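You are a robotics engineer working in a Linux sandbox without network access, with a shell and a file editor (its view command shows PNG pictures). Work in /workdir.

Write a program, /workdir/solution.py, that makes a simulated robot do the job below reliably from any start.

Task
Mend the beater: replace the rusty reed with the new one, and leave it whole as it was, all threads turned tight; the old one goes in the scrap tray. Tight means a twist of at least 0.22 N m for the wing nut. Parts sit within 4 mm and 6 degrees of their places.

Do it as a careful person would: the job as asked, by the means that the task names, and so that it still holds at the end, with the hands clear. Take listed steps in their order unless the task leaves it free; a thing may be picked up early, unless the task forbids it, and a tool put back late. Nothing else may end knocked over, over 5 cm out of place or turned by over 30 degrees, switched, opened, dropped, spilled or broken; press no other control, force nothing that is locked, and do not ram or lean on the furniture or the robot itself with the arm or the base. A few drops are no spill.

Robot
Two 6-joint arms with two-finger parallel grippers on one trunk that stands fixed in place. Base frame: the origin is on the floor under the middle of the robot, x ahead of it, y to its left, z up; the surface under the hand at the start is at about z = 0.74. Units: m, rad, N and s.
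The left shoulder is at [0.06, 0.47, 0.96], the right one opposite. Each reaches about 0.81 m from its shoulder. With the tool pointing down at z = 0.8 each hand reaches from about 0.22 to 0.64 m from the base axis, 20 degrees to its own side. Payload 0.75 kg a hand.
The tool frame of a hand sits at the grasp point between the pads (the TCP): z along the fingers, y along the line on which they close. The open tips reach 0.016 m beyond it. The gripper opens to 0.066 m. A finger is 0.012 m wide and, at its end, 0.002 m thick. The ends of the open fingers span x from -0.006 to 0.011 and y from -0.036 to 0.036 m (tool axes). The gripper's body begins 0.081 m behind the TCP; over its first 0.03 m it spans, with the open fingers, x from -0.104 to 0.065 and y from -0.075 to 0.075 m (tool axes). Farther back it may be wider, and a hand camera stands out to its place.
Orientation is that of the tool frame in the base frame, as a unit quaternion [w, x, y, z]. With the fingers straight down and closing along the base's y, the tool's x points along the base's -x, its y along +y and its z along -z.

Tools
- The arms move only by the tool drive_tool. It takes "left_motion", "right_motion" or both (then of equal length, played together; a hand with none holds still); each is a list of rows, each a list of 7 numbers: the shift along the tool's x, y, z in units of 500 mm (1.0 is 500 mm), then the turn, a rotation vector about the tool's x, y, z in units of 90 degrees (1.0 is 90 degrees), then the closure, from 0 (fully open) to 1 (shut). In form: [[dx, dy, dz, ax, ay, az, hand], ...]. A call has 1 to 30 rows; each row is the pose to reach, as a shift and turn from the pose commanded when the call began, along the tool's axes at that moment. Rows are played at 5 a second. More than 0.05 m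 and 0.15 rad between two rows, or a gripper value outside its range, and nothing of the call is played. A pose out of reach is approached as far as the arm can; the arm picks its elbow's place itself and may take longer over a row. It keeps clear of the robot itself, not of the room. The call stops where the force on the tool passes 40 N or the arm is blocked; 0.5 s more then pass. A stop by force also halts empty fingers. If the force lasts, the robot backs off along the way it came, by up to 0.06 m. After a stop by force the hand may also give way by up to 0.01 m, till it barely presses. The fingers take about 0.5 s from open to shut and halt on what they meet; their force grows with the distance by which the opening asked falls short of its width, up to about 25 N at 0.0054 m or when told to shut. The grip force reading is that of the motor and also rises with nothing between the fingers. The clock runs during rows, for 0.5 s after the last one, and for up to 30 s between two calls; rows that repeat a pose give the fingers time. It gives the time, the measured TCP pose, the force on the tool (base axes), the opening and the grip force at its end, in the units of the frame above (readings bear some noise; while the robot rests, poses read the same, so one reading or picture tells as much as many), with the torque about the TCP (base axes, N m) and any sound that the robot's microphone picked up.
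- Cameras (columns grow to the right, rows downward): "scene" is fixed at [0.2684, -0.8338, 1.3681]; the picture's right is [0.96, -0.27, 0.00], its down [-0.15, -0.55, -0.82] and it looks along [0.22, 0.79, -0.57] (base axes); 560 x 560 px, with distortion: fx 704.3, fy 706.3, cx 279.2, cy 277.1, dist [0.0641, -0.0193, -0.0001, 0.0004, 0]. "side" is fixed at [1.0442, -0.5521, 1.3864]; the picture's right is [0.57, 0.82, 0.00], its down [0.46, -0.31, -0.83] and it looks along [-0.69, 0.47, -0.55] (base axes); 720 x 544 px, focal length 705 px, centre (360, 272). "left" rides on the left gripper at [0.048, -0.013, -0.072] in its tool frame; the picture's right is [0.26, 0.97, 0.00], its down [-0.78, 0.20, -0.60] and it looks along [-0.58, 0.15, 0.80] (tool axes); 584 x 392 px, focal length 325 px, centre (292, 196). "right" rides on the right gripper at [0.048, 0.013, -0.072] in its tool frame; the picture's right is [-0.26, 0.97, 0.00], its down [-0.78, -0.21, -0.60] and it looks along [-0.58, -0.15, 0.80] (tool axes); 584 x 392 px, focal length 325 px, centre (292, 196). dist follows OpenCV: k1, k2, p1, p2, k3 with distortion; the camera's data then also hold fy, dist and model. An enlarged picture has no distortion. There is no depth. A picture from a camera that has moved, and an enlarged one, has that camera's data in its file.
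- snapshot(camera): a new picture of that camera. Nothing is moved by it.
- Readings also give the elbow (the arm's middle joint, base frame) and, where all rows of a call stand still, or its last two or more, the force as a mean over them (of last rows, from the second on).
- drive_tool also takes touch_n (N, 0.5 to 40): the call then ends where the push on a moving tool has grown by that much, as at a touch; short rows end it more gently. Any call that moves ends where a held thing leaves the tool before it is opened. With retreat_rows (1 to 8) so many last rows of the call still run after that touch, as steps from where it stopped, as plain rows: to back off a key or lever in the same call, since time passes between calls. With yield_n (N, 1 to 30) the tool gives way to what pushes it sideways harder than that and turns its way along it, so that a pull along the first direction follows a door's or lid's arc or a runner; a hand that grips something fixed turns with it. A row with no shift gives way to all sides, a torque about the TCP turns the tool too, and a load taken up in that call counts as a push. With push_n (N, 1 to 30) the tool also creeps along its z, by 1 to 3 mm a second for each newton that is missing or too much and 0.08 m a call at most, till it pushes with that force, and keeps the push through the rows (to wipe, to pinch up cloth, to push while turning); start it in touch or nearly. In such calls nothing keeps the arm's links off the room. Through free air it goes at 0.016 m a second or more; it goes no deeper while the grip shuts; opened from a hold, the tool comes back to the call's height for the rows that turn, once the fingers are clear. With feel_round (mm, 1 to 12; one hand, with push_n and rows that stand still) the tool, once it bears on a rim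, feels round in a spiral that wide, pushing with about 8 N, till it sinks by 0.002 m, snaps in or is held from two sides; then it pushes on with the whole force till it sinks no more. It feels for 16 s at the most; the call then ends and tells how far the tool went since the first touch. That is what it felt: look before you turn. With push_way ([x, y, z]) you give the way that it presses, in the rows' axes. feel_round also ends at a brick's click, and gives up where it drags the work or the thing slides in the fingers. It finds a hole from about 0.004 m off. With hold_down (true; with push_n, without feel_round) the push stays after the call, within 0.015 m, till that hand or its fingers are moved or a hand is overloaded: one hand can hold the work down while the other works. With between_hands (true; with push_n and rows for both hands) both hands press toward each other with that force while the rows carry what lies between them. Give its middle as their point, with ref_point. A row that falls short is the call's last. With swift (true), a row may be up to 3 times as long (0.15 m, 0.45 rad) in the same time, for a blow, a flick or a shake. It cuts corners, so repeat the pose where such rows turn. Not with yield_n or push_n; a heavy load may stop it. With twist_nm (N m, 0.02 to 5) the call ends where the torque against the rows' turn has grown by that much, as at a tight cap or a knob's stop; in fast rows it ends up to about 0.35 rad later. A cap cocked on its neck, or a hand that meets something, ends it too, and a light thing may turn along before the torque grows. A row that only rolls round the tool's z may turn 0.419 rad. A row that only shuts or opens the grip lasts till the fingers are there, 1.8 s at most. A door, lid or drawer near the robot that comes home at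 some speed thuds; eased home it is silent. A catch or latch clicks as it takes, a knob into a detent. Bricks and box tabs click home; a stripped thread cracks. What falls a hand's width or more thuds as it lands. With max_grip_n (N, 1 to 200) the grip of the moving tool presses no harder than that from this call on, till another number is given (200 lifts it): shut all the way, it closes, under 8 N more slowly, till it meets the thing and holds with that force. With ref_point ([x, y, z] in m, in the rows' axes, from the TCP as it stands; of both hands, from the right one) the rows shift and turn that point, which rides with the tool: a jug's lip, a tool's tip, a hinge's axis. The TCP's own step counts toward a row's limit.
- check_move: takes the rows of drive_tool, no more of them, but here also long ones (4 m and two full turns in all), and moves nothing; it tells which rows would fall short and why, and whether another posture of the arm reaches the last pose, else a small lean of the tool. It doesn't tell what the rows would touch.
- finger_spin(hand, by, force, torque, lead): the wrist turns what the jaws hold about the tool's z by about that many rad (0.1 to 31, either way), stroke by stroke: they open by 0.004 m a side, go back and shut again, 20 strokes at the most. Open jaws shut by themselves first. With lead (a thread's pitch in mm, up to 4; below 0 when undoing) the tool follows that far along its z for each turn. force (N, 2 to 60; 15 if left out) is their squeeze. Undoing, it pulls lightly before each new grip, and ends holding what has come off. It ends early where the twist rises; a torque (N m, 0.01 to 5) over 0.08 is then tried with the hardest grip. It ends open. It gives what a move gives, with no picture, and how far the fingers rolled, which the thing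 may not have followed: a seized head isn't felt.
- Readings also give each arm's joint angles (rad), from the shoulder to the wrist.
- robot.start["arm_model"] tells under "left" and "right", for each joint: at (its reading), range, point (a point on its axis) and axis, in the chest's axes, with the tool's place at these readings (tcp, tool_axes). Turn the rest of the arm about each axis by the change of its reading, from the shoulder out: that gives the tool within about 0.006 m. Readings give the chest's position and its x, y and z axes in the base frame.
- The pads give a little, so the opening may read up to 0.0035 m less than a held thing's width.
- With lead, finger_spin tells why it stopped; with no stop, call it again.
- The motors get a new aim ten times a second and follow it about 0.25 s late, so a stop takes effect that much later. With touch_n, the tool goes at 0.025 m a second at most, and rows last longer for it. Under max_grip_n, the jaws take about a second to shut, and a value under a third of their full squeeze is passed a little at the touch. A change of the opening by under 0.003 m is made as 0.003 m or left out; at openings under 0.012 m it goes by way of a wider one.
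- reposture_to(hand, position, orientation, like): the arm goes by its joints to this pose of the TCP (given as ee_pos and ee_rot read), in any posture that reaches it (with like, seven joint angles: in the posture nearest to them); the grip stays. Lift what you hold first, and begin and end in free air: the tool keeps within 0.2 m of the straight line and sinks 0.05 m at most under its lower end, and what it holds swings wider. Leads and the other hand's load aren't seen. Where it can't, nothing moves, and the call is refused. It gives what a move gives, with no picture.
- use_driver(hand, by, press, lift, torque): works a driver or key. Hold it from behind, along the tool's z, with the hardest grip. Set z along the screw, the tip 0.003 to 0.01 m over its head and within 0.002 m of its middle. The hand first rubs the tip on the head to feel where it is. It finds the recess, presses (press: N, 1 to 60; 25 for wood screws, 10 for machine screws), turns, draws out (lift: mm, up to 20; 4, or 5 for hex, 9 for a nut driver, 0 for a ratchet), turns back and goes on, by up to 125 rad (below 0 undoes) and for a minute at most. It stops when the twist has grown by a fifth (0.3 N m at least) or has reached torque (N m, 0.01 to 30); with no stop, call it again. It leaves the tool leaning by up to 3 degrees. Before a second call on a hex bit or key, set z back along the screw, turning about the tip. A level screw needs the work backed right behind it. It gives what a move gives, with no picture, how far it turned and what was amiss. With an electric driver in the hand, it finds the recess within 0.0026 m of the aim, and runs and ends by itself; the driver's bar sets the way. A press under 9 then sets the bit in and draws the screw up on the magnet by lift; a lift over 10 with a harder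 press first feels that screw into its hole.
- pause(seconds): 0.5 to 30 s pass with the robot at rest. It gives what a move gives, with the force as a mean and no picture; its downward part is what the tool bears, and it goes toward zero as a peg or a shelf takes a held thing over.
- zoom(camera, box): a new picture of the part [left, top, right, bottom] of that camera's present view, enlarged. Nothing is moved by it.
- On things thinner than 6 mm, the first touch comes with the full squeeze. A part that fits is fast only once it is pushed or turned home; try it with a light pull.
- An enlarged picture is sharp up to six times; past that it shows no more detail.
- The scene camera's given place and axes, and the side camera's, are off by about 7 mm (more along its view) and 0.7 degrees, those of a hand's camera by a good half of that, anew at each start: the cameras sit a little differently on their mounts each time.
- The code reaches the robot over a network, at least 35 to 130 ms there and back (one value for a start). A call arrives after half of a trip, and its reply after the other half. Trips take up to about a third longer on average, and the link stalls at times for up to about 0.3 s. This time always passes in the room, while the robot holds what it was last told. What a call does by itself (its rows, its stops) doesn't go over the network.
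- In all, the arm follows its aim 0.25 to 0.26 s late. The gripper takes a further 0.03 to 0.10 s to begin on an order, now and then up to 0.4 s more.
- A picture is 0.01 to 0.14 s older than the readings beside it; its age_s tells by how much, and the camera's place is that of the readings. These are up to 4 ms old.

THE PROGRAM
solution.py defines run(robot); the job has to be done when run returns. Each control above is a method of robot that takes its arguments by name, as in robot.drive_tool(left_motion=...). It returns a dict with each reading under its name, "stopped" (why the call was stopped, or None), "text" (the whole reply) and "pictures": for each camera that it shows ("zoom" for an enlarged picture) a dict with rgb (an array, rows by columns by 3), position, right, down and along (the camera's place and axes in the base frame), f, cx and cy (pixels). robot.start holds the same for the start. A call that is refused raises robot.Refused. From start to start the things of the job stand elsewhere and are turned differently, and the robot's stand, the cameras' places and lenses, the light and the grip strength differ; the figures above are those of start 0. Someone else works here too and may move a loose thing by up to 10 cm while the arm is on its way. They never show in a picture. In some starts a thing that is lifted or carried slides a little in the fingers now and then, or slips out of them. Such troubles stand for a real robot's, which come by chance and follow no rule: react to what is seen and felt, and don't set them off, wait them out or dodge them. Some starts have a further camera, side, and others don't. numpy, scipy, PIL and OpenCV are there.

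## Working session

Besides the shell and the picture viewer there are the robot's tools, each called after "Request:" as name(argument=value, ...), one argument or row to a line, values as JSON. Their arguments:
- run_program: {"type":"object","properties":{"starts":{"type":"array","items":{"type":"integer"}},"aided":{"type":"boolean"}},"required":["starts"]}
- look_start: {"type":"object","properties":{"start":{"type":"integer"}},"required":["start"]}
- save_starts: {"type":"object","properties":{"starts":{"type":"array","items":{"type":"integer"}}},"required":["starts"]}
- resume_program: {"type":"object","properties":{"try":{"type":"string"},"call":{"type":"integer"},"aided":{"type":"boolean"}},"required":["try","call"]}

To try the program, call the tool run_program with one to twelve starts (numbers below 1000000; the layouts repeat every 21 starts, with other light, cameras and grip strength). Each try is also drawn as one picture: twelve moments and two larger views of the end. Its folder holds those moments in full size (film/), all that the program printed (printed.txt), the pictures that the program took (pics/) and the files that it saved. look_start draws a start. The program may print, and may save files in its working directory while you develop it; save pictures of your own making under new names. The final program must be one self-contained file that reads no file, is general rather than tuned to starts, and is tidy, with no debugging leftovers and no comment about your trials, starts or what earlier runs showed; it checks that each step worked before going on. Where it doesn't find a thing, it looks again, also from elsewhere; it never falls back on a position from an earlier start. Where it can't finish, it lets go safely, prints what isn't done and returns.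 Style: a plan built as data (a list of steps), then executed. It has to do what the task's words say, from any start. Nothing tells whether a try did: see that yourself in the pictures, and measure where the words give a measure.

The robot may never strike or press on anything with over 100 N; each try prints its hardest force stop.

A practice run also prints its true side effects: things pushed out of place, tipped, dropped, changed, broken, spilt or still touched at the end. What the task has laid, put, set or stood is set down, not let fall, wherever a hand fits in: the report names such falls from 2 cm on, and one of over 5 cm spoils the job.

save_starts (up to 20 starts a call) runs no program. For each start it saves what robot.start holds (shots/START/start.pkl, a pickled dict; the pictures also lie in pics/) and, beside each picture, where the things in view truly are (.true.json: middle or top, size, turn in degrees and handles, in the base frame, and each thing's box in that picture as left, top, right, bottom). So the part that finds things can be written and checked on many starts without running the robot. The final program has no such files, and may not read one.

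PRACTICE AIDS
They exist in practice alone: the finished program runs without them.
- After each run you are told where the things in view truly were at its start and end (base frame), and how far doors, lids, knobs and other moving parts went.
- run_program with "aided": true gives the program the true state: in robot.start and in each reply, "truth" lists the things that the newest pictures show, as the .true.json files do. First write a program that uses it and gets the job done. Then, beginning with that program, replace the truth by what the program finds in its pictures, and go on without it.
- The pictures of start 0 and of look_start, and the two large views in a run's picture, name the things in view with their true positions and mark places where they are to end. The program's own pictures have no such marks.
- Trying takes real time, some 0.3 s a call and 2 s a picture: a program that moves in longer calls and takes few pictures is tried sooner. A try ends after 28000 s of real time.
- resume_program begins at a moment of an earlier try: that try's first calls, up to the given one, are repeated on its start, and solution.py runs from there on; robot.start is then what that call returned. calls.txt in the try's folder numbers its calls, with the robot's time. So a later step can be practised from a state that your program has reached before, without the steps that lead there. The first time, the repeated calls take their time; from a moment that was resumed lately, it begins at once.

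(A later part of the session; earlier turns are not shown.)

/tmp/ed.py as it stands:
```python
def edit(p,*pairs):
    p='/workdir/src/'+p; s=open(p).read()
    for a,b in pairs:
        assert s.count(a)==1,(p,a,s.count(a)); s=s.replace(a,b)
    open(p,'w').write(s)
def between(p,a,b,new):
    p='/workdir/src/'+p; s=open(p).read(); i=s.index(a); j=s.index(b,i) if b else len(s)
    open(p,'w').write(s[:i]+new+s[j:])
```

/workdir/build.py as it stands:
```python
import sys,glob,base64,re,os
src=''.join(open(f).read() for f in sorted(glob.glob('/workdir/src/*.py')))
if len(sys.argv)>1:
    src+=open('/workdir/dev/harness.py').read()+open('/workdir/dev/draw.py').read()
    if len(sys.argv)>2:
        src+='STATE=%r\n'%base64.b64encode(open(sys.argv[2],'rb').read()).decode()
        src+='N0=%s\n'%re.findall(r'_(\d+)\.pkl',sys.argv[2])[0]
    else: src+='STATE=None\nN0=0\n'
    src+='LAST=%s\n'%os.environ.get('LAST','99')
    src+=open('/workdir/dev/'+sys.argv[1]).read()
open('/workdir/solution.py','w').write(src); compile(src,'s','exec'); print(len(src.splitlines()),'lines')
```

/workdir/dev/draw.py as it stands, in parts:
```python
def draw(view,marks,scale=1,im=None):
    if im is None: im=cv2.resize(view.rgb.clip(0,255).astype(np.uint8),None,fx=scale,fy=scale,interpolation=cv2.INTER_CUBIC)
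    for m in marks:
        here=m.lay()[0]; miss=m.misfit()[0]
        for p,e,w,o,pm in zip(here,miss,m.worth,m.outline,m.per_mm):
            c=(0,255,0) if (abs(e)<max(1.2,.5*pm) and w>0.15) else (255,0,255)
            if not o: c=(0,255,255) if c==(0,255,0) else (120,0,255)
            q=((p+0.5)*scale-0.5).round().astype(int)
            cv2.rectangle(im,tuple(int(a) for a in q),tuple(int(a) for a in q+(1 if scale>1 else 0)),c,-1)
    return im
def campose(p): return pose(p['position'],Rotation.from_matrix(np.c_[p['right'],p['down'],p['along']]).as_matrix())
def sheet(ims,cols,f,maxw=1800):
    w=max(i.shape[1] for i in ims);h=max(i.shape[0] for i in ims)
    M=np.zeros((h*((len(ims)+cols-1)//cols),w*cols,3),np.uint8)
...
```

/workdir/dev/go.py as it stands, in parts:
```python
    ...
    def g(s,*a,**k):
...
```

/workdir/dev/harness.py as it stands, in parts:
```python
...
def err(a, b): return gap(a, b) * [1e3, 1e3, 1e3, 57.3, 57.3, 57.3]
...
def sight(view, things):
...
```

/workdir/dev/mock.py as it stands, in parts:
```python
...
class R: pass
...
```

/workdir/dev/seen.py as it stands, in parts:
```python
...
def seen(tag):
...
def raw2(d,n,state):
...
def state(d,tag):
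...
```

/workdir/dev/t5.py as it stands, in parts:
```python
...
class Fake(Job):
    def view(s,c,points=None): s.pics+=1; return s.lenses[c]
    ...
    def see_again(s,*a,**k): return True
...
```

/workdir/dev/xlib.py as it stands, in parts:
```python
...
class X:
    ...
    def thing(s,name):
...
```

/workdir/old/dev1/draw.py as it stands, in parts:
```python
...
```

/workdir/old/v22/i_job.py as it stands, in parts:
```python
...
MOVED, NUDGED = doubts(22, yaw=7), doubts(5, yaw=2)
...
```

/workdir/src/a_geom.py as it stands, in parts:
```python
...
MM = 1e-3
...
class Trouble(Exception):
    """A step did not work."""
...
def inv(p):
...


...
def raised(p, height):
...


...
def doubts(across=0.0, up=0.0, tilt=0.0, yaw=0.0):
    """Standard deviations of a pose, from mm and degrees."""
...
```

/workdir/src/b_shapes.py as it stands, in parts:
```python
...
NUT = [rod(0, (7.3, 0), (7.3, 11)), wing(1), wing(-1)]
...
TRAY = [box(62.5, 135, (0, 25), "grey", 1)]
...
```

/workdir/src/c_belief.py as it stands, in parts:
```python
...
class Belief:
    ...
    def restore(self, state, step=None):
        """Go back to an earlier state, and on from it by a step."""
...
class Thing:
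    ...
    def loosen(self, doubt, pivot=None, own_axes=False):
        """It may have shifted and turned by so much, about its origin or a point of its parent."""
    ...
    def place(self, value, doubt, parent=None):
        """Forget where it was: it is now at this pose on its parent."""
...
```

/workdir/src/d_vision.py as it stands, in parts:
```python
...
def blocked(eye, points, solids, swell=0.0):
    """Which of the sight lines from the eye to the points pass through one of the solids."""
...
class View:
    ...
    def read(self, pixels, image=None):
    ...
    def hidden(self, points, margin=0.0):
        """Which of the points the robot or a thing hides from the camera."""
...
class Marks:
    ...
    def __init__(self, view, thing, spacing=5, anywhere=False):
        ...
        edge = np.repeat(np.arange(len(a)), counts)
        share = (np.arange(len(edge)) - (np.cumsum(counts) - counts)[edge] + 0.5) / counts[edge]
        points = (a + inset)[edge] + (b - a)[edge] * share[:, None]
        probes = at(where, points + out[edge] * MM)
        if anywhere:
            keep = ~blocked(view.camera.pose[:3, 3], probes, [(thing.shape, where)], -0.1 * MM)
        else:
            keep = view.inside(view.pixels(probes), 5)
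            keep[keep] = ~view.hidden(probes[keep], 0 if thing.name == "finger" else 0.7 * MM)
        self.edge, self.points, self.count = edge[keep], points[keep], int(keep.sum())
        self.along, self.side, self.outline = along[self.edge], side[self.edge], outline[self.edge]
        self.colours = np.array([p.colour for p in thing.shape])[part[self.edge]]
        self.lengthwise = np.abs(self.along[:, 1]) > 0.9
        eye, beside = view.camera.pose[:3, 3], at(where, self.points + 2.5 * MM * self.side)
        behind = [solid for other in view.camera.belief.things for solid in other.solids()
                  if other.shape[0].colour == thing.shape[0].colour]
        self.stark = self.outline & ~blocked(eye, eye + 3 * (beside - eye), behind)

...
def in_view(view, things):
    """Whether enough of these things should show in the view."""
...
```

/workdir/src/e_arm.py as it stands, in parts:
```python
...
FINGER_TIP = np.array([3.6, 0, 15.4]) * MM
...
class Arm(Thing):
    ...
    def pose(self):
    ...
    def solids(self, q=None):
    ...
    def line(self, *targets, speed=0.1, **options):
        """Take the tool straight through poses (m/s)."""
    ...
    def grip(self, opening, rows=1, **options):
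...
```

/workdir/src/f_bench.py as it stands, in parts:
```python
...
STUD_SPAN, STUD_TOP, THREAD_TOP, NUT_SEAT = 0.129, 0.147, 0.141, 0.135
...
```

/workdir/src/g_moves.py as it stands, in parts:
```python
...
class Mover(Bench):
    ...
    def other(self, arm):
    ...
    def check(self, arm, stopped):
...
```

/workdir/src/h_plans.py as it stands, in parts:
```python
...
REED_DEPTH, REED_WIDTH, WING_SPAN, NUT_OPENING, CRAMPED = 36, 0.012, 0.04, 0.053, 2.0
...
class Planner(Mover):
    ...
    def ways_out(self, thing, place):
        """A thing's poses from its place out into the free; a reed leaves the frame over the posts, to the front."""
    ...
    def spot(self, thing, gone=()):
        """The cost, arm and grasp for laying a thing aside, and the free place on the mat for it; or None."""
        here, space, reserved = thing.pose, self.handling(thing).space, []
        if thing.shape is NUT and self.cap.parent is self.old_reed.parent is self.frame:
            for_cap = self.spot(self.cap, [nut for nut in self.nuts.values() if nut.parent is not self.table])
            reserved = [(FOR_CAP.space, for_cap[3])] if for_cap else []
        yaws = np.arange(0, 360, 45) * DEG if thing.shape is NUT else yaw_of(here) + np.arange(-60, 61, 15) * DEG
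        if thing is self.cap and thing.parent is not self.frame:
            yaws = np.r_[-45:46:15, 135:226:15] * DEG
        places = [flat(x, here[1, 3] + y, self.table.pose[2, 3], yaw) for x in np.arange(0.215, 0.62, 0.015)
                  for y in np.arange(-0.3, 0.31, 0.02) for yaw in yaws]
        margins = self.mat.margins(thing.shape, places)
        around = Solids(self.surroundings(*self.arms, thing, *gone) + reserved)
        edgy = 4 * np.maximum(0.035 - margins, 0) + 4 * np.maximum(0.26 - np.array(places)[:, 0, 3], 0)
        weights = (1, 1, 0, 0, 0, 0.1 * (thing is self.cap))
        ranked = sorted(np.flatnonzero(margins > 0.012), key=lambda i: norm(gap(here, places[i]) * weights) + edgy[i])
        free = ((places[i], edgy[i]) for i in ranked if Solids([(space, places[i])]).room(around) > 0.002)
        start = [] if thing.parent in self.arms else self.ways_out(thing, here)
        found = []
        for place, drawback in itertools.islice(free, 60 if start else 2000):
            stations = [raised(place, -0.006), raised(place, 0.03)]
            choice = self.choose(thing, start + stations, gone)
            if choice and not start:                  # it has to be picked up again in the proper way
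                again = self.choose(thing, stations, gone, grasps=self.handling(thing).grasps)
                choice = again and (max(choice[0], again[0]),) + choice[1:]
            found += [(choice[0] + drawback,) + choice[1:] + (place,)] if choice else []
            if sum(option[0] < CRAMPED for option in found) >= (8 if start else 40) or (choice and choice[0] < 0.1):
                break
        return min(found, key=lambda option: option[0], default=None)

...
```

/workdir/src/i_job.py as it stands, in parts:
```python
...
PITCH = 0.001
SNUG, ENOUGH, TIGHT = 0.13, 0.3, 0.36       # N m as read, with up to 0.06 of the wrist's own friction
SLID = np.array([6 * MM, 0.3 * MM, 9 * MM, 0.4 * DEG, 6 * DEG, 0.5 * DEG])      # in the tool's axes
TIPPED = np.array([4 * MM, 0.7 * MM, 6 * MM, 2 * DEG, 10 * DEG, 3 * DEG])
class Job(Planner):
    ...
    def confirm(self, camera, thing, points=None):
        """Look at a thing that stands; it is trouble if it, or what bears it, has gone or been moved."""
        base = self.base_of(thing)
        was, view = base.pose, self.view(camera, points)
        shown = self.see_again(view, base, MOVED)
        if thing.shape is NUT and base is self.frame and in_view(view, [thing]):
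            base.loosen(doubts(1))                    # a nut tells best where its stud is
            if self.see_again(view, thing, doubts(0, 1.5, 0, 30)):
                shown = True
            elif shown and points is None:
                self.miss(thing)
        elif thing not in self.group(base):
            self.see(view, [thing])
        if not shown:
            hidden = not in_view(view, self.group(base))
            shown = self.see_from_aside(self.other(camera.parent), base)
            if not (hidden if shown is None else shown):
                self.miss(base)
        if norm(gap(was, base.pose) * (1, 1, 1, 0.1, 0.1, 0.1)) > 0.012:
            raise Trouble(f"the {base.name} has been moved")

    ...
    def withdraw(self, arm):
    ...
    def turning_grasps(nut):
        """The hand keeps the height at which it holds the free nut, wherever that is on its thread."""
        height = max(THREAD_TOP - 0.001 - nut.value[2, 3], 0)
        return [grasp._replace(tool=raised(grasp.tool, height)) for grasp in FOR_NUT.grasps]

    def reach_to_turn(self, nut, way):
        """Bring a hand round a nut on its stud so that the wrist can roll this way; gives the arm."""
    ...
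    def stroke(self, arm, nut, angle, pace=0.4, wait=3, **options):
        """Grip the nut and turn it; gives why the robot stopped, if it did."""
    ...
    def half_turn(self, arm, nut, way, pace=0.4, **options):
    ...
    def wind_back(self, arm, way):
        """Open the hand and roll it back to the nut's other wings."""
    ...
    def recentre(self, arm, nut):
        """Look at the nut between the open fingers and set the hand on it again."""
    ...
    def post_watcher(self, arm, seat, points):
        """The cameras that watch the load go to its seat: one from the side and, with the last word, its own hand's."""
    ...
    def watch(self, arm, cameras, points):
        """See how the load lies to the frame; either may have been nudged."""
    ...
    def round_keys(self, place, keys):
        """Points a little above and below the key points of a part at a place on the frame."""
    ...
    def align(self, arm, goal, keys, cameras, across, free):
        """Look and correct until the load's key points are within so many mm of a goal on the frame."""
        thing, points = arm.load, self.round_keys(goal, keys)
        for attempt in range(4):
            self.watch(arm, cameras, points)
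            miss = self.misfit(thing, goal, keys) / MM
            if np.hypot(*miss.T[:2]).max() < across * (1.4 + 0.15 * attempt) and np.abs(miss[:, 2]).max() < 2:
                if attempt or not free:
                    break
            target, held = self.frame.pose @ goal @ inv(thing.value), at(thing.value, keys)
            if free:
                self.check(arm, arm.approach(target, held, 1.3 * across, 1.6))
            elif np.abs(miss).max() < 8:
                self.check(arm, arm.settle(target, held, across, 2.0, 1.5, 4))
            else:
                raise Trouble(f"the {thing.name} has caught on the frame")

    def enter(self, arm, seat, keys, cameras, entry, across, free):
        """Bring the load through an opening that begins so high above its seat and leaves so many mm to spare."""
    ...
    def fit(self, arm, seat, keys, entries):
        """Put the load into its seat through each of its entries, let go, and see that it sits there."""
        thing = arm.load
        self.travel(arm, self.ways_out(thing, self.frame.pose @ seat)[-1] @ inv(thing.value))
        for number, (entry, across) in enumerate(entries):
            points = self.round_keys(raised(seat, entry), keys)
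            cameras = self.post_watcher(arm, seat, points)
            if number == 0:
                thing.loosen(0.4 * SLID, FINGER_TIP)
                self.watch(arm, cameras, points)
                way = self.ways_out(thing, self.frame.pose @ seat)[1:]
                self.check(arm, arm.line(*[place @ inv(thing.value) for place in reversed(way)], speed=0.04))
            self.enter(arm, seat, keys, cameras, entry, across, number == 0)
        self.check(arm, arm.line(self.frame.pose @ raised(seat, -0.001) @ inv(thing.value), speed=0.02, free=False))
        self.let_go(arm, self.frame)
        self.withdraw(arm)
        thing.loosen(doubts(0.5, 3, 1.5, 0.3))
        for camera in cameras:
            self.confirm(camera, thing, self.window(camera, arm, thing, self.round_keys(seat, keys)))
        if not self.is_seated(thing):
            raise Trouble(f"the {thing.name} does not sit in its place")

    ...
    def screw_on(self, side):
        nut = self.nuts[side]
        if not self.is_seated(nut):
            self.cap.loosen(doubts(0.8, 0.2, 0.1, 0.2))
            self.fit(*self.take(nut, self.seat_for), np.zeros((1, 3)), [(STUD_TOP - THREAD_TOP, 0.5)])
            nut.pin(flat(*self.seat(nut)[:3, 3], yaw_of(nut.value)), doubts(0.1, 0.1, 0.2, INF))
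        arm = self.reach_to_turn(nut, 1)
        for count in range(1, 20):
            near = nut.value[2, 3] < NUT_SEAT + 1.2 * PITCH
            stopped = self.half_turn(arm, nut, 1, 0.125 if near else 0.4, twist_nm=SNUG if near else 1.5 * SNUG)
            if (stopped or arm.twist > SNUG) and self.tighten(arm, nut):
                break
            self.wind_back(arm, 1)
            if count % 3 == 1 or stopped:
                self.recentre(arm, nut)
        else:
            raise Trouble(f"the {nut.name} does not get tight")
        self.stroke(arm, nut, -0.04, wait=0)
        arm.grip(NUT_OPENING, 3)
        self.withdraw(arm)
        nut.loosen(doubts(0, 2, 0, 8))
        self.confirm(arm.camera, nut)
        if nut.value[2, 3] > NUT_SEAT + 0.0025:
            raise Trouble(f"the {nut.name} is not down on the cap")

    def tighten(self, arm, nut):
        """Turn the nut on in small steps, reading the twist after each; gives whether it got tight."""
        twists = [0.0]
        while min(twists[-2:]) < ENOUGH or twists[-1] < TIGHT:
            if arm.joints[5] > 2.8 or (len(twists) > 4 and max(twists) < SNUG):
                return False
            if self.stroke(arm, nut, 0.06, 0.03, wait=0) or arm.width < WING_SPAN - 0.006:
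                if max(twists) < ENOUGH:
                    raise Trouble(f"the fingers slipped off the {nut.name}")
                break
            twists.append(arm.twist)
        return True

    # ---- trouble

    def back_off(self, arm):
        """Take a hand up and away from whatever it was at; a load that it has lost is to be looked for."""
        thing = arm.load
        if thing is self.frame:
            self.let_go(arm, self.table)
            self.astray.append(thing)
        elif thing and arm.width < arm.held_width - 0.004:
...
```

View /tmp/m1.png

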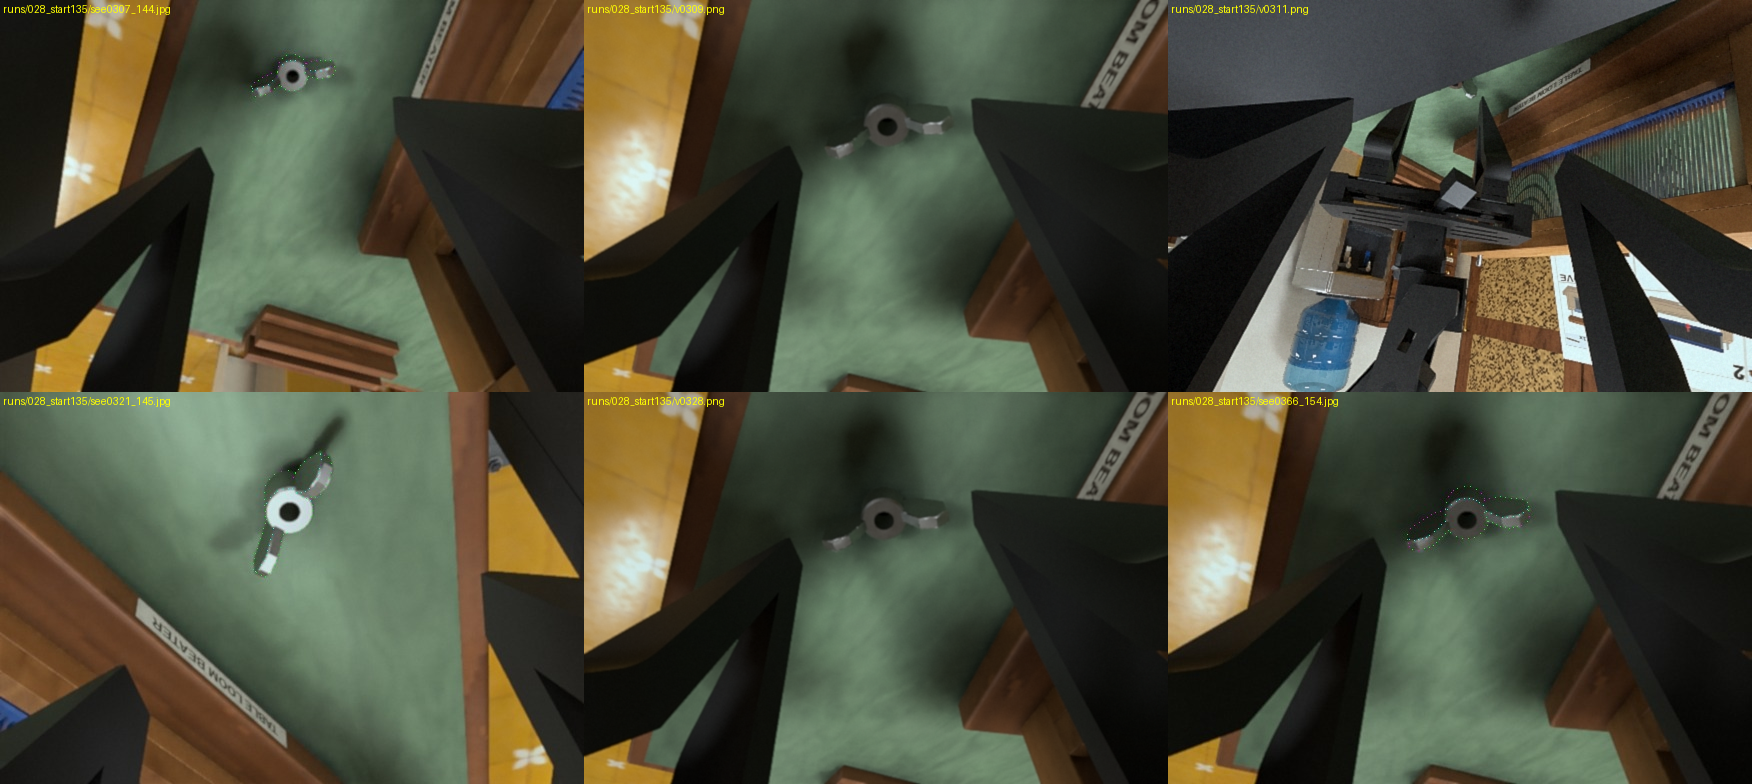

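```bash
cd /workdir; export OMP_NUM_THREADS=1 OPENBLAS_NUM_THREADS=1; mkdir -p old/v28 && cp src/* old/v28/; cat > /tmp/e1.py <<'EOF'
exec(open('/tmp/ed.py').read())
edit('d_vision.py',("""            keep[keep] = ~view.hidden(probes[keep], 0 if thing.name == "finger" else 0.7 * MM)
""","""            keep[keep] = ~view.hidden(probes[keep], 0 if thing.name == "finger" else 0.7 * MM)
            if thing.shape is TRAY:                   # what is close to the lens has an outline much like the tray's
                close = [other for other in thing.belief.things if other.parent is view.camera.parent]
                keep &= ~blocked(view.camera.pose[:3, 3], probes, sum((other.solids() for other in close), []), 3 * MM)
"""))
edit('i_job.py',
("""        shown = self.see_again(view, base, MOVED)
        if thing.shape is NUT and base""","""        shown = self.see_again(view, base, MOVED, need=0.6 if base.shape is NUT else 0.72)
        if thing.shape is NUT and base"""),
('''        """The hand keeps the height at which it holds the free nut, wherever that is on its thread."""
        height = max(THREAD_TOP - 0.001 - nut.value[2, 3], 0)
''','''        """Grasps for turning a nut; low on its thread, the fingertips keep a little farther off the cap."""
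        height = np.clip(THREAD_TOP - 0.001 - nut.value[2, 3], 0, 0.002)
'''),
("elif np.abs(miss).max() < 8:","elif np.abs(miss).max() < (8 if attempt else 14):"),
("""        for number, (entry, across) in enumerate(entries):
            points = self.round_keys(raised(seat, entry), keys)
            cameras = self.post_watcher(arm, seat, points)
            if number == 0:
                thing.loosen(0.4 * SLID, FINGER_TIP)
                self.watch(arm, cameras, points)
                way = self.ways_out(thing, self.frame.pose @ seat)[1:]
                self.check(arm, arm.line(*[place @ inv(thing.value) for place in reversed(way)], speed=0.04))
            self.enter(""","""        points = self.round_keys(raised(seat, entries[0][0]), keys)
        cameras = self.post_watcher(arm, seat, points)
        thing.loosen(0.4 * SLID, FINGER_TIP)
        self.watch(arm, cameras, points)
        way = self.ways_out(thing, self.frame.pose @ seat)[1:]
        self.check(arm, arm.line(*[place @ inv(thing.value) for place in reversed(way)], speed=0.04))
        for number, (entry, across) in enumerate(entries):
            self.enter("""))
between('i_job.py',"        arm = self.reach_to_turn(nut, 1)\n","    # ---- trouble",'''        arm = self.reach_to_turn(nut, 1)
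        self.run_down(arm, nut)
        self.withdraw(arm)
        nut.loosen(doubts(0, 2, 0, 8))
        self.confirm(arm.camera, nut)
        if nut.value[2, 3] > NUT_SEAT + 0.0025:
            raise Trouble(f"the {nut.name} is not down on the cap")

    def run_down(self, arm, nut):
        """Turn a nut down its thread, grip after grip, until it is tight; the hand ends open."""
        snug = False
        for count in range(1, 22):
            near = nut.value[2, 3] < NUT_SEAT + 1.2 * PITCH
            if snug:
                stopped = arm.grip(WING_SPAN - 0.009, 3) or True
            else:
                stopped = self.half_turn(arm, nut, 1, 0.125 if near else 0.4, twist_nm=SNUG if near else 1.5 * SNUG)
            if stopped or arm.twist > SNUG:
                twist = self.tighten(arm, nut, ENOUGH if snug else TIGHT)
                self.stroke(arm, nut, -0.04, wait=0)
                if twist >= (ENOUGH if snug else TIGHT):
                    return self.check(arm, arm.grip(NUT_OPENING, 3))
                snug = twist > 1.5 * SNUG
            self.wind_back(arm, 1)
            if count % 3 == 1 or stopped:
                self.recentre(arm, nut)
        raise Trouble(f"the {nut.name} does not get tight")

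    def tighten(self, arm, nut, goal):
        """Turn the nut on in small steps, so few that the pads do not creep off its wings; gives the twist reached."""
        twists = [0.0]
        while len(twists) <= 5 and arm.joints[5] < 2.8:
            if self.stroke(arm, nut, 0.06, 0.03, wait=0) or arm.width < WING_SPAN - 0.006:
                raise Trouble(f"the fingers slipped off the {nut.name}")
            twists.append(min(arm.twist, twists[-1] + 0.1) if len(twists) > 1 else min(arm.twist, 0.25))
            if twists[-1] >= goal:
                break
        return max(twists)

''')
edit('h_plans.py',("""        edgy = 4 * np.maximum(0.035 - margins, 0) + 4 * np.maximum(0.26 - np.array(places)[:, 0, 3], 0)
""","""        brink = 0.34 if thing is self.cap else 0.26       # nothing is carried near the table's edge without need
        edgy = 4 * np.maximum(0.035 - margins, 0) + 4 * np.maximum(brink - np.array(places)[:, 0, 3], 0)
"""))
EOF
python /tmp/e1.py; cat dev/t5.py; cat dev/env.py; cat dev/slips.py; python dev/slips.py runs/02[0-8]_* 2>&1 | cut -c1-200 | tail -70
```

```text
# whole plan on an ideal kinematic robot, vision replaced
exec(open('/workdir/dev/mock.py').read())
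class Fake(Job):
    def view(s,c,points=None): s.pics+=1; return s.lenses[c]
    def see(s,*a,**k): return True
    def see_again(s,*a,**k): return True
    def search(s,v,t,*a,**k): s.mark_found(t,True); return True
    def seat_for(s,*a,**k):
        c=Job.seat_for(s,*a,**k)
        if not k and len(a)==1: s.costs.append(c and round(c[0],1))
        return c
    costs=[]
_ch=Planner.choose
def fake(i):
    b=setup(i,Fake); b.pics=0; b.rows=0; b.calls=0; b.mat.add=lambda v:None
    def call(tool,**k): return {'stopped':None}
    b.link.call=call
    for a in b.arms:
        def drive(aims,openings=None,a=a,**o):
            op=np.broadcast_to(a.opening if openings is None else openings,len(aims)); b.rows+=len(aims); b.calls+=1
            a.aim=aims[-1]; a.opening=float(op[-1]); a.joints=a.aim+DROOP-DRAG*a.way; a.cached=None
            a.width=0.007 if a.opening<.01 else .033 if abs(a.opening-.022)<1e-4 else .039 if abs(a.opening-.031)<1e-4 or abs(a.opening-.028)<1e-4 else a.opening
            near=min(b.nuts.values(),key=lambda n:norm(n.pose[:3,3]-a.pose[:3,3])); a.twist=.4*(near.value[2,3]<NUT_SEAT and a.width==.039)
            for s,t in zip((-1,1),a.fingers): t.value=pose(Y*s*a.width/2)
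        a.drive=drive
    return b
for i in [int(a) for a in sys.argv[1:]] or range(21):
    b=fake(i); b.costs=[]; out=[]; wp=sp=None; t0=time.time()
    try:
        for w,step in PLAN:
            step(b); out.append(round(b.rows*.2+b.calls*.6))
            if w.startswith('bring'): wp=mm(b.frame.pose)[[0,1,5]].round()
            if w=='take off the cap': sp=desc(b.scrap_place())
    except Trouble as e: out+=[w,str(e)]
    print(i,out[-2:],[str(c) for c in b.costs[::2]],'pics',b.pics,wp,sp,f'{time.time()-t0:.0f}s',flush=True)
import glob,sys
sys.path.insert(0,'/workdir/dev')
from pic import load
import pickle,json,time
for f in sorted(glob.glob('/workdir/src/*.py')): exec(compile(open(f).read(),f,'exec'))
exec(open('/workdir/dev/draw.py').read())
np.set_printoptions(precision=2,suppress=True,linewidth=200)
def harness():
    exec(open('/workdir/dev/harness.py').read().split('_see, _view, _k')[0],globals())
harness()
# in-hand jumps and things that moved by themselves
import pickle,sys,numpy as np
from scipy.spatial.transform import Rotation as Ro
np.set_printoptions(precision=0,suppress=True,linewidth=220)
N=('wing nut','new reed','rusty reed','reed cap')
for d in sys.argv[1:]:
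    L=pickle.load(open(d+'/log.pkl','rb')); out=[]; last={}; g=0
    for n,name,k,r in L:
        if name!='drive_tool': continue
        s='left' if 'left_motion' in k else 'right'; rows=np.array(k[s+'_motion']); g=max(g,r[s+'_gripper_force'])
        held=r[s+'_gripper_force']>5 and 'twist_nm' not in k
        p=np.array(r[s+'_ee_pos']); w,x,y,z=r[s+'_ee_rot']; R=Ro.from_quat([x,y,z,w]).as_matrix()
        c=[t for t in r.get('truth',[]) if t['name'] in N and (s not in last or t['name']==last[s][0])]
        if not c or not(held or (r['stopped'] and s in last)) or abs(rows[-1,6]-.5303)<.001: last.pop(s,None); continue
        t=min(c,key=lambda t:np.linalg.norm(np.array(t['centre'])-p)); o=R.T@(np.array(t['centre'])-p)*1e3
        if s in last and (abs(o[2]-last[s][1][2])>3.5 or abs(r[s+'_width']-last[s][2])>.0009 or abs(o[0]-last[s][1][0])>6):
            out.append(f"{n}{s[0]} {t['name'][-6:]} z{last[s][3]*1e3:.0f}-{p[2]*1e3:.0f} d{o-last[s][1]} w{last[s][2]*1e3:.0f}>{r[s+'_width']*1e3:.0f} tilt{t['tilt']}")
        last[s]=(t['name'],o,r[s+'_width'],p[2])
    print(d[5:],f'grip{g:.0f}','; '.join(out[:7]))
020_start0 grip26 206l y reed z935-853 d[2. 4. 5.] w7>7 tilt19
020_start14 grip33 195r ed cap z921-790 d[ 0. -2.  5.] w34>34 tilt1; 215l y reed z838-940 d[-34.  -4.  12.] w8>7 tilt32; 218l y reed z1013-906 d[-31.  -5. -19.] w8>4 tilt66
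020_start18 grip34 334r ng nut z906-899 d[-1. -0. -4.] w38>36 tilt13; 359r ng nut z900-894 d[-3. -2. -1.] w35>28 tilt64
020_start2 grip26 204l y reed z856-824 d[ 6. -0.  0.] w8>8 tilt10
020_start3 grip30 211l y reed z945-983 d[11.  3. -0.] w7>7 tilt14
020_start4 grip32 176l ng nut z928-788 d[11.  1. -1.] w38>38 tilt3; 216l y reed z949-853 d[-5. -7. -4.] w8>8 tilt19; 253r w reed z912-874 d[-9.  1. -4.] w7>6 tilt22; 256r w reed z874-858 d[  6.  -1. -
020_start7 grip30 
020_start9 grip25 
021_start1 grip34 
021_start14 grip34 163l ng nut z926-921 d[10. -2.  1.] w37>37 tilt2; 200l y reed z943-858 d[-8.  2.  5.] w9>9 tilt8; 218r w reed z856-945 d[7. 2. 1.] w6>6 tilt0
021_start19 grip34 216l y reed z934-854 d[15. -0.  5.] w7>7 tilt8; 234r w reed z858-942 d[-8. -4.  2.] w7>7 tilt1; 247r w reed z919-923 d[ 1.  1. -6.] w7>5 tilt1
021_start2 grip25 
021_start4 grip32 201l y reed z947-944 d[-11.   3.  -3.] w8>7 tilt19
021_start6 grip34 197l y reed z940-851 d[ 2. -1. -6.] w7>5 tilt18; 215r w reed z856-941 d[-1.  2. -4.] w7>7 tilt0
021_start7 grip31 111r ng nut z931-933 d[-11.  -2.   0.] w39>39 tilt1; 173l ng nut z928-812 d[ 7. -5. -0.] w39>39 tilt1; 207l y reed z940-1016 d[10. -3.  1.] w7>7 tilt13; 305l ed cap z807-1011 d[-15. 
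021_start9 grip25 
022_start100 grip29 179r ed cap z867-915 d[ 7.  2. 23.] w34>22 tilt6
022_start101 grip0 
022_start102 grip34 217r w reed z858-944 d[-2.  0. -9.] w7>5 tilt2
022_start104 grip30 
022_start105 grip34 310r w reed z907-875 d[-6. -3. -7.] w6>6 tilt18
022_start108 grip34 214l y reed z937-992 d[10.  3. -1.] w6>6 tilt11; 351r ng nut z898-896 d[ 0.  0. -2.] w38>37 tilt0
022_start110 grip0 
022_start113 grip0 
022_start115 grip34 218l y reed z949-860 d[-16. -15.  -4.] w7>7 tilt9; 235r w reed z857-938 d[ 2.  4. -4.] w7>7 tilt1; 471l ng nut z788-931 d[9. 8. 1.] w37>37 tilt1
022_start116 grip0 
022_start117 grip31 
022_start118 grip34 167l ng nut z927-790 d[-7.  8. -1.] w38>38 tilt1; 205l y reed z938-854 d[ 8. -1. -3.] w7>7 tilt7; 222r w reed z857-944 d[-6.  2.  0.] w7>7 tilt0
023_start101 grip0 
023_start104 grip0 
023_start105 grip0 
023_start110 grip0 
023_start113 grip0 
023_start116 grip0 
023_start117 grip0 
023_start118 grip0 
025_start105 grip34 108r ng nut z929-932 d[ 3.  0. -1.] w38>37 tilt2; 176l ng nut z757-756 d[-0. -3.  1.] w38>47 tilt0
026_start117 grip31 183l ng nut z924-804 d[-16.  -3.   0.] w37>37 tilt1; 473l ng nut z788-928 d[-13.  -9.  -1.] w38>38 tilt3; 488l ng nut z902-895 d[-0. -1. -1.] w38>37 tilt0
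027_start100 grip0 
027_start101 grip0 
027_start104 grip0 
027_start110 grip0 
027_start113 grip0 
027_start116 grip0 
027_start118 grip0 
027_start124 grip0 
027_start129 grip0 
027_start133 grip0 
027_start137 grip0 
027_start140 grip0 
028_start100 grip30 291r ed cap z758-801 d[ 5.  0. 16.] w34>33 tilt0
028_start101 grip34 223r w reed z857-942 d[ 6. -6.  1.] w7>7 tilt1
028_start104 grip30 
028_start110 grip34 232r w reed z860-946 d[-8. 11. -2.] w7>7 tilt0
028_start113 grip34 112r ng nut z927-934 d[ 9. -2.  0.] w39>39 tilt2; 210l y reed z943-849 d[-4. -1. -5.] w6>6 tilt19; 227r w reed z856-941 d[ 0.  4. -5.] w7>6 tilt2; 280r w reed z851-937 d[-0.  2. -5
028_start116 grip26 194r ed cap z916-932 d[-155.   75.  859.] w34>22 tilt150
028_start118 grip34 115r ng nut z927-876 d[6. 4. 1.] w39>39 tilt2; 236r w reed z859-946 d[-7.  2.  0.] w7>7 tilt0
028_start124 grip34 109r ng nut z930-808 d[ 6. 15.  0.] w39>39 tilt1; 218l y reed z939-858 d[16.  1.  6.] w8>8 tilt19; 235r w reed z857-943 d[-8. -4.  2.] w7>7 tilt1; 321r ng nut z791-929 d[ -8. -15. 
028_start129 grip34 197l y reed z941-869 d[7. 1. 0.] w7>7 tilt20
028_start133 grip34 96r ng nut z929-934 d[-10.  -2.  -1.] w38>38 tilt3; 161l ng nut z930-791 d[ 9.  3. -0.] w39>39 tilt3; 220r w reed z859-947 d[6. 1. 2.] w7>7 tilt1
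028_start135 grip32 
028_start140 grip34 202l y reed z937-855 d[-7.  0.  4.] w7>7 tilt8
```

```bash
cd /workdir; export OMP_NUM_THREADS=1 OPENBLAS_NUM_THREADS=1; cat > /tmp/e2.py <<'EOF'
exec(open('/tmp/ed.py').read())
edit('i_job.py',("SNUG, ENOUGH, TIGHT = 0.13, 0.3, 0.36       # N m as read, with up to 0.06 of the wrist's own friction\n",
"""SNUG, FIRM = 0.13, 0.25                       # N m as read, with up to 0.06 of the wrist's own friction
TIGHT = (0.36, 0.33, 0.31, 0.29, 0.29)        # what is asked of each grip, once the ones before it were firm
"""))
between('i_job.py',"        arm = self.reach_to_turn(nut, 1)\n","    # ---- trouble",'''        arm = self.reach_to_turn(nut, 1)
        for count, goal in enumerate(TIGHT):
            if count:
                self.wind_back(arm, 1)
                self.recentre(arm, nut)
                arm.grip(WING_SPAN - 0.009, 3)
            if (self.tighten if count else self.run_down)(arm, nut, goal) >= goal:
                break
        else:
            raise Trouble(f"the {nut.name} does not get tight")
        arm.grip(NUT_OPENING, 3)
        self.withdraw(arm)
        nut.loosen(doubts(0, 2, 0, 8))
        self.confirm(arm.camera, nut)
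        if nut.value[2, 3] > NUT_SEAT + 0.0025:
            raise Trouble(f"the {nut.name} is not down on the cap")

    def run_down(self, arm, nut, goal):
        """Turn a nut down its thread, grip after grip, until it is firm on the cap; gives the twist reached."""
        for count in range(1, 20):
            near = nut.value[2, 3] < NUT_SEAT + 1.2 * PITCH
            stopped = self.half_turn(arm, nut, 1, 0.125 if near else 0.4, twist_nm=SNUG if near else 1.5 * SNUG)
            twist = self.tighten(arm, nut, goal) if stopped or arm.twist > SNUG else 0
            if twist >= FIRM:
                return twist
            self.wind_back(arm, 1)
            if count % 3 == 1 or stopped:
                self.recentre(arm, nut)
        raise Trouble(f"the {nut.name} does not come to bear")

    def tighten(self, arm, nut, goal):
        """Turn the nut on in small steps, so few that the pads do not creep off its wings; gives the twist reached."""
        twists = [0.15]
        while twists[-1] < goal and len(twists) < 7 and sum(t >= FIRM for t in twists) < 3 and arm.joints[5] < 2.8:
            if self.stroke(arm, nut, 0.06, 0.03, wait=0) or arm.width < WING_SPAN - 0.006:
                raise Trouble(f"the fingers slipped off the {nut.name}")
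            twists.append(min(arm.twist, twists[-1] + 0.09))          # a leap of the reading is not believed at once
        self.stroke(arm, nut, -0.04, wait=0)
        return max(twists)

''')
EOF
python /tmp/e2.py; cat > /tmp/t.py <<'EOF'
exec(open('/workdir/dev/seen.py').read())
# nut: share on the true place and on bare mat
for n in (309,328,347):
    b,v=raw2('028_start135',n,'stateR_312'); nut=b.nuts['right']; st=b.belief.state()
    print(n,b.see_again(v,nut,MOVED,need=.6),end=' '); b.belief.restore(st); out=[]
    for d in ((15,0),(0,20),(0,-20),(10,25),(-15,-25),(10,-30),(-20,0),(0,-45)):
        b.belief.restore(st); nut.value=pose(np.r_[d,0]*MM)@nut.value; g=sight(v,[nut]); 
        out.append(f'{g.share:.2f}/{g.count}')
    print(out)
for tag in ('028_start100/see0218_080','028_start135/see0205_081'):
    d,n=tag.split('/see'); b,v=raw2(d,int(n[:4]),'state7'); 
    b,v,th=seen(tag); old=state(d,'7'); b.tray.place(old.tray.value,doubts(1.5,0,0,.3)); w=b.tray.pose
    print(b.see_again(v,b.tray,MOVED),in_view(v,[b.tray]),err(w,b.tray.pose))
EOF
python /tmp/t.py; (python dev/t5.py 0 3 6 9 12 15 18 > /tmp/a.txt 2>&1 &  python dev/t5.py 1 4 7 11 13 16 20 > /tmp/b.txt 2>&1; wait); cat /tmp/a.txt /tmp/b.txt | cut -c1-200
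```

```text
309 True ['0.10/58', '0.00/72', '0.17/66', '0.00/71', '0.16/43', '0.00/66', '0.00/71', '0.00/49']
328 True ['0.11/56', '0.00/69', '0.22/62', '0.00/68', '0.14/37', '0.00/64', '0.00/67', '0.00/47']
347 True ['0.09/53', '0.00/69', '0.17/61', '0.00/68', '0.16/37', '0.02/64', '0.00/67', '0.00/47']
False False [0. 0. 0. 0. 0. 0.]
False False [0. 0. 0. 0. 0. 0.]
0 [731, 733] ['0.0', '0.0', '0.0', '2.0'] pics 130 [353. -91. -10.] 0.35 l lean-24 off0 25s
3 [722, 725] ['0.1', '0.0', '0.1', '0.0'] pics 131 [393.  41.  -0.] 0.00 l lean-0 off0 44s
6 [679, 685] ['0.2', '0.0', '0.0', '0.0'] pics 123 [410.  45.   0.] 0.01 l lean-6 off0 27s
9 [729, 731] ['0.0', '0.1', '0.0', '0.0'] pics 131 [ 363. -121.   20.] 2.46 l lean-30 off13 107s
12 [749, 752] ['0.0', '0.3', '0.1', '0.0'] pics 131 [363.  27. -20.] 0.00 l lean-0 off0 50s
15 [736, 739] ['0.1', '0.2', '2.0', '2.0'] pics 131 [383.  12.  -0.] 0.04 l lean-6 off0 26s
18 [729, 733] ['0.0', '0.0', '2.1', '0.0'] pics 131 [363.  14.   0.] 0.01 l lean-6 off0 60s
1 [721, 724] ['0.0', '0.1', '0.0', '0.0'] pics 131 [363. -42.   0.] 0.07 l lean-18 off0 35s
4 [737, 740] ['0.0', '0.0', '0.1', '0.1'] pics 131 [393. -22.   0.] 0.10 l lean-18 off0 35s
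7 [748, 754] ['0.0', '0.1', '0.0', '0.1'] pics 131 [352.  26.  -0.] 0.00 l lean-0 off0 28s
11 [734, 737] ['0.0', '0.1', '2.0', '0.0'] pics 133 [363.  -6.   0.] 0.07 l lean-6 off0 33s
13 [730, 733] ['0.0', '0.1', '0.1', '0.0'] pics 131 [ 353. -101.   20.] 0.23 l lean-24 off0 28s
16 [750, 753] ['0.0', '0.2', '0.0', '0.0'] pics 131 [384. -38.  10.] 0.17 l lean-18 off0 44s
20 [743, 746] ['0.0', '0.2', '2.0', '2.0'] pics 131 [364. -23.  10.] 0.04 l lean-12 off0 31s
```

```bash
cd /workdir; export OMP_NUM_THREADS=1 OPENBLAS_NUM_THREADS=1; sed -i "s/if w=='take off the cap': sp=desc(b.scrap_place())/if w=='take off the cap': sp=(mm(b.cap.pose)[[0,1,5]].round(),desc(b.scrap_place()))/" dev/t5.py; (python dev/t5.py 2 5 8 10 0 3 6 > /tmp/a.txt 2>&1 &  python dev/t5.py 14 17 19 11 1 4 7 13 > /tmp/b.txt 2>&1; wait); cat /tmp/a.txt /tmp/b.txt | cut -c1-200
```

```text
2 [741, 743] ['0.0', '0.1', '0.1', '2.0'] pics 131 [ 363. -101.   20.] (array([ 488., -119.,   -0.]), '0.21 l lean-24 off13') 34s
5 [739, 742] ['0.1', '0.2', '2.0', '2.0'] pics 131 [383.  12.  -0.] (array([488.,  69.,   0.]), '0.04 l lean-6 off0') 33s
8 [742, 745] ['0.1', '0.2', '2.0', '2.0'] pics 131 [383.  26.  -0.] (array([488.,  84.,  -0.]), '0.01 l lean-6 off0') 45s
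10 [748, 751] ['0.0', '0.0', '0.0', '0.0'] pics 131 [353. -86. -10.] (array([ 458., -103.,  -15.]), '0.42 l lean-24 off0') 46s
0 [731, 733] ['0.0', '0.0', '0.0', '2.0'] pics 130 [353. -91. -10.] (array([ 458., -108.,  -15.]), '0.35 l lean-24 off0') 23s
3 [722, 725] ['0.1', '0.0', '0.1', '0.0'] pics 131 [393.  41.  -0.] (array([293.,  38.,  -0.]), '0.00 l lean-0 off0') 43s
6 [679, 685] ['0.2', '0.0', '0.0', '0.0'] pics 123 [410.  45.   0.] (array([309.,  42.,   0.]), '0.01 l lean-6 off0') 26s
14 [744, 747] ['0.0', '0.1', '0.1', '0.0'] pics 130 [ 364. -123.   10.] (array([ 474., -120.,   15.]), '0.52 l lean-30 off13') 35s
17 [743, 746] ['0.0', '0.1', '2.0', '0.0'] pics 131 [363. -56.  10.] (array([ 488., -113.,  -15.]), '0.11 l lean-18 off0') 60s
19 [748, 751] ['0.1', '0.2', '2.0', '2.0'] pics 131 [383.  -7.   0.] (array([488., -64.,  -0.]), '0.05 l lean-12 off0') 25s
11 [734, 737] ['0.0', '0.1', '2.0', '0.0'] pics 133 [363.  -6.   0.] (array([ 473., -103.,   -0.]), '0.07 l lean-6 off0') 33s
1 [721, 724] ['0.0', '0.1', '0.0', '0.0'] pics 131 [363. -42.   0.] (array([473., -78., -15.]), '0.07 l lean-18 off0') 35s
4 [737, 740] ['0.0', '0.0', '0.1', '0.1'] pics 131 [393. -22.   0.] (array([294., -38.,  -0.]), '0.10 l lean-18 off0') 35s
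7 [748, 754] ['0.0', '0.1', '0.0', '0.1'] pics 131 [352.  26.  -0.] (array([458.,  83.,   0.]), '0.00 l lean-0 off0') 28s
13 [730, 733] ['0.0', '0.1', '0.1', '0.0'] pics 131 [ 353. -101.   20.] (array([ 473., -118.,   15.]), '0.23 l lean-24 off0') 28s
```

```bash
cd /workdir; python build.py go.py; python -c "import ast;ast.parse(open('solution.py').read())"; wc -l solution.py
```

```text
2273 lines
2273 solution.py
```

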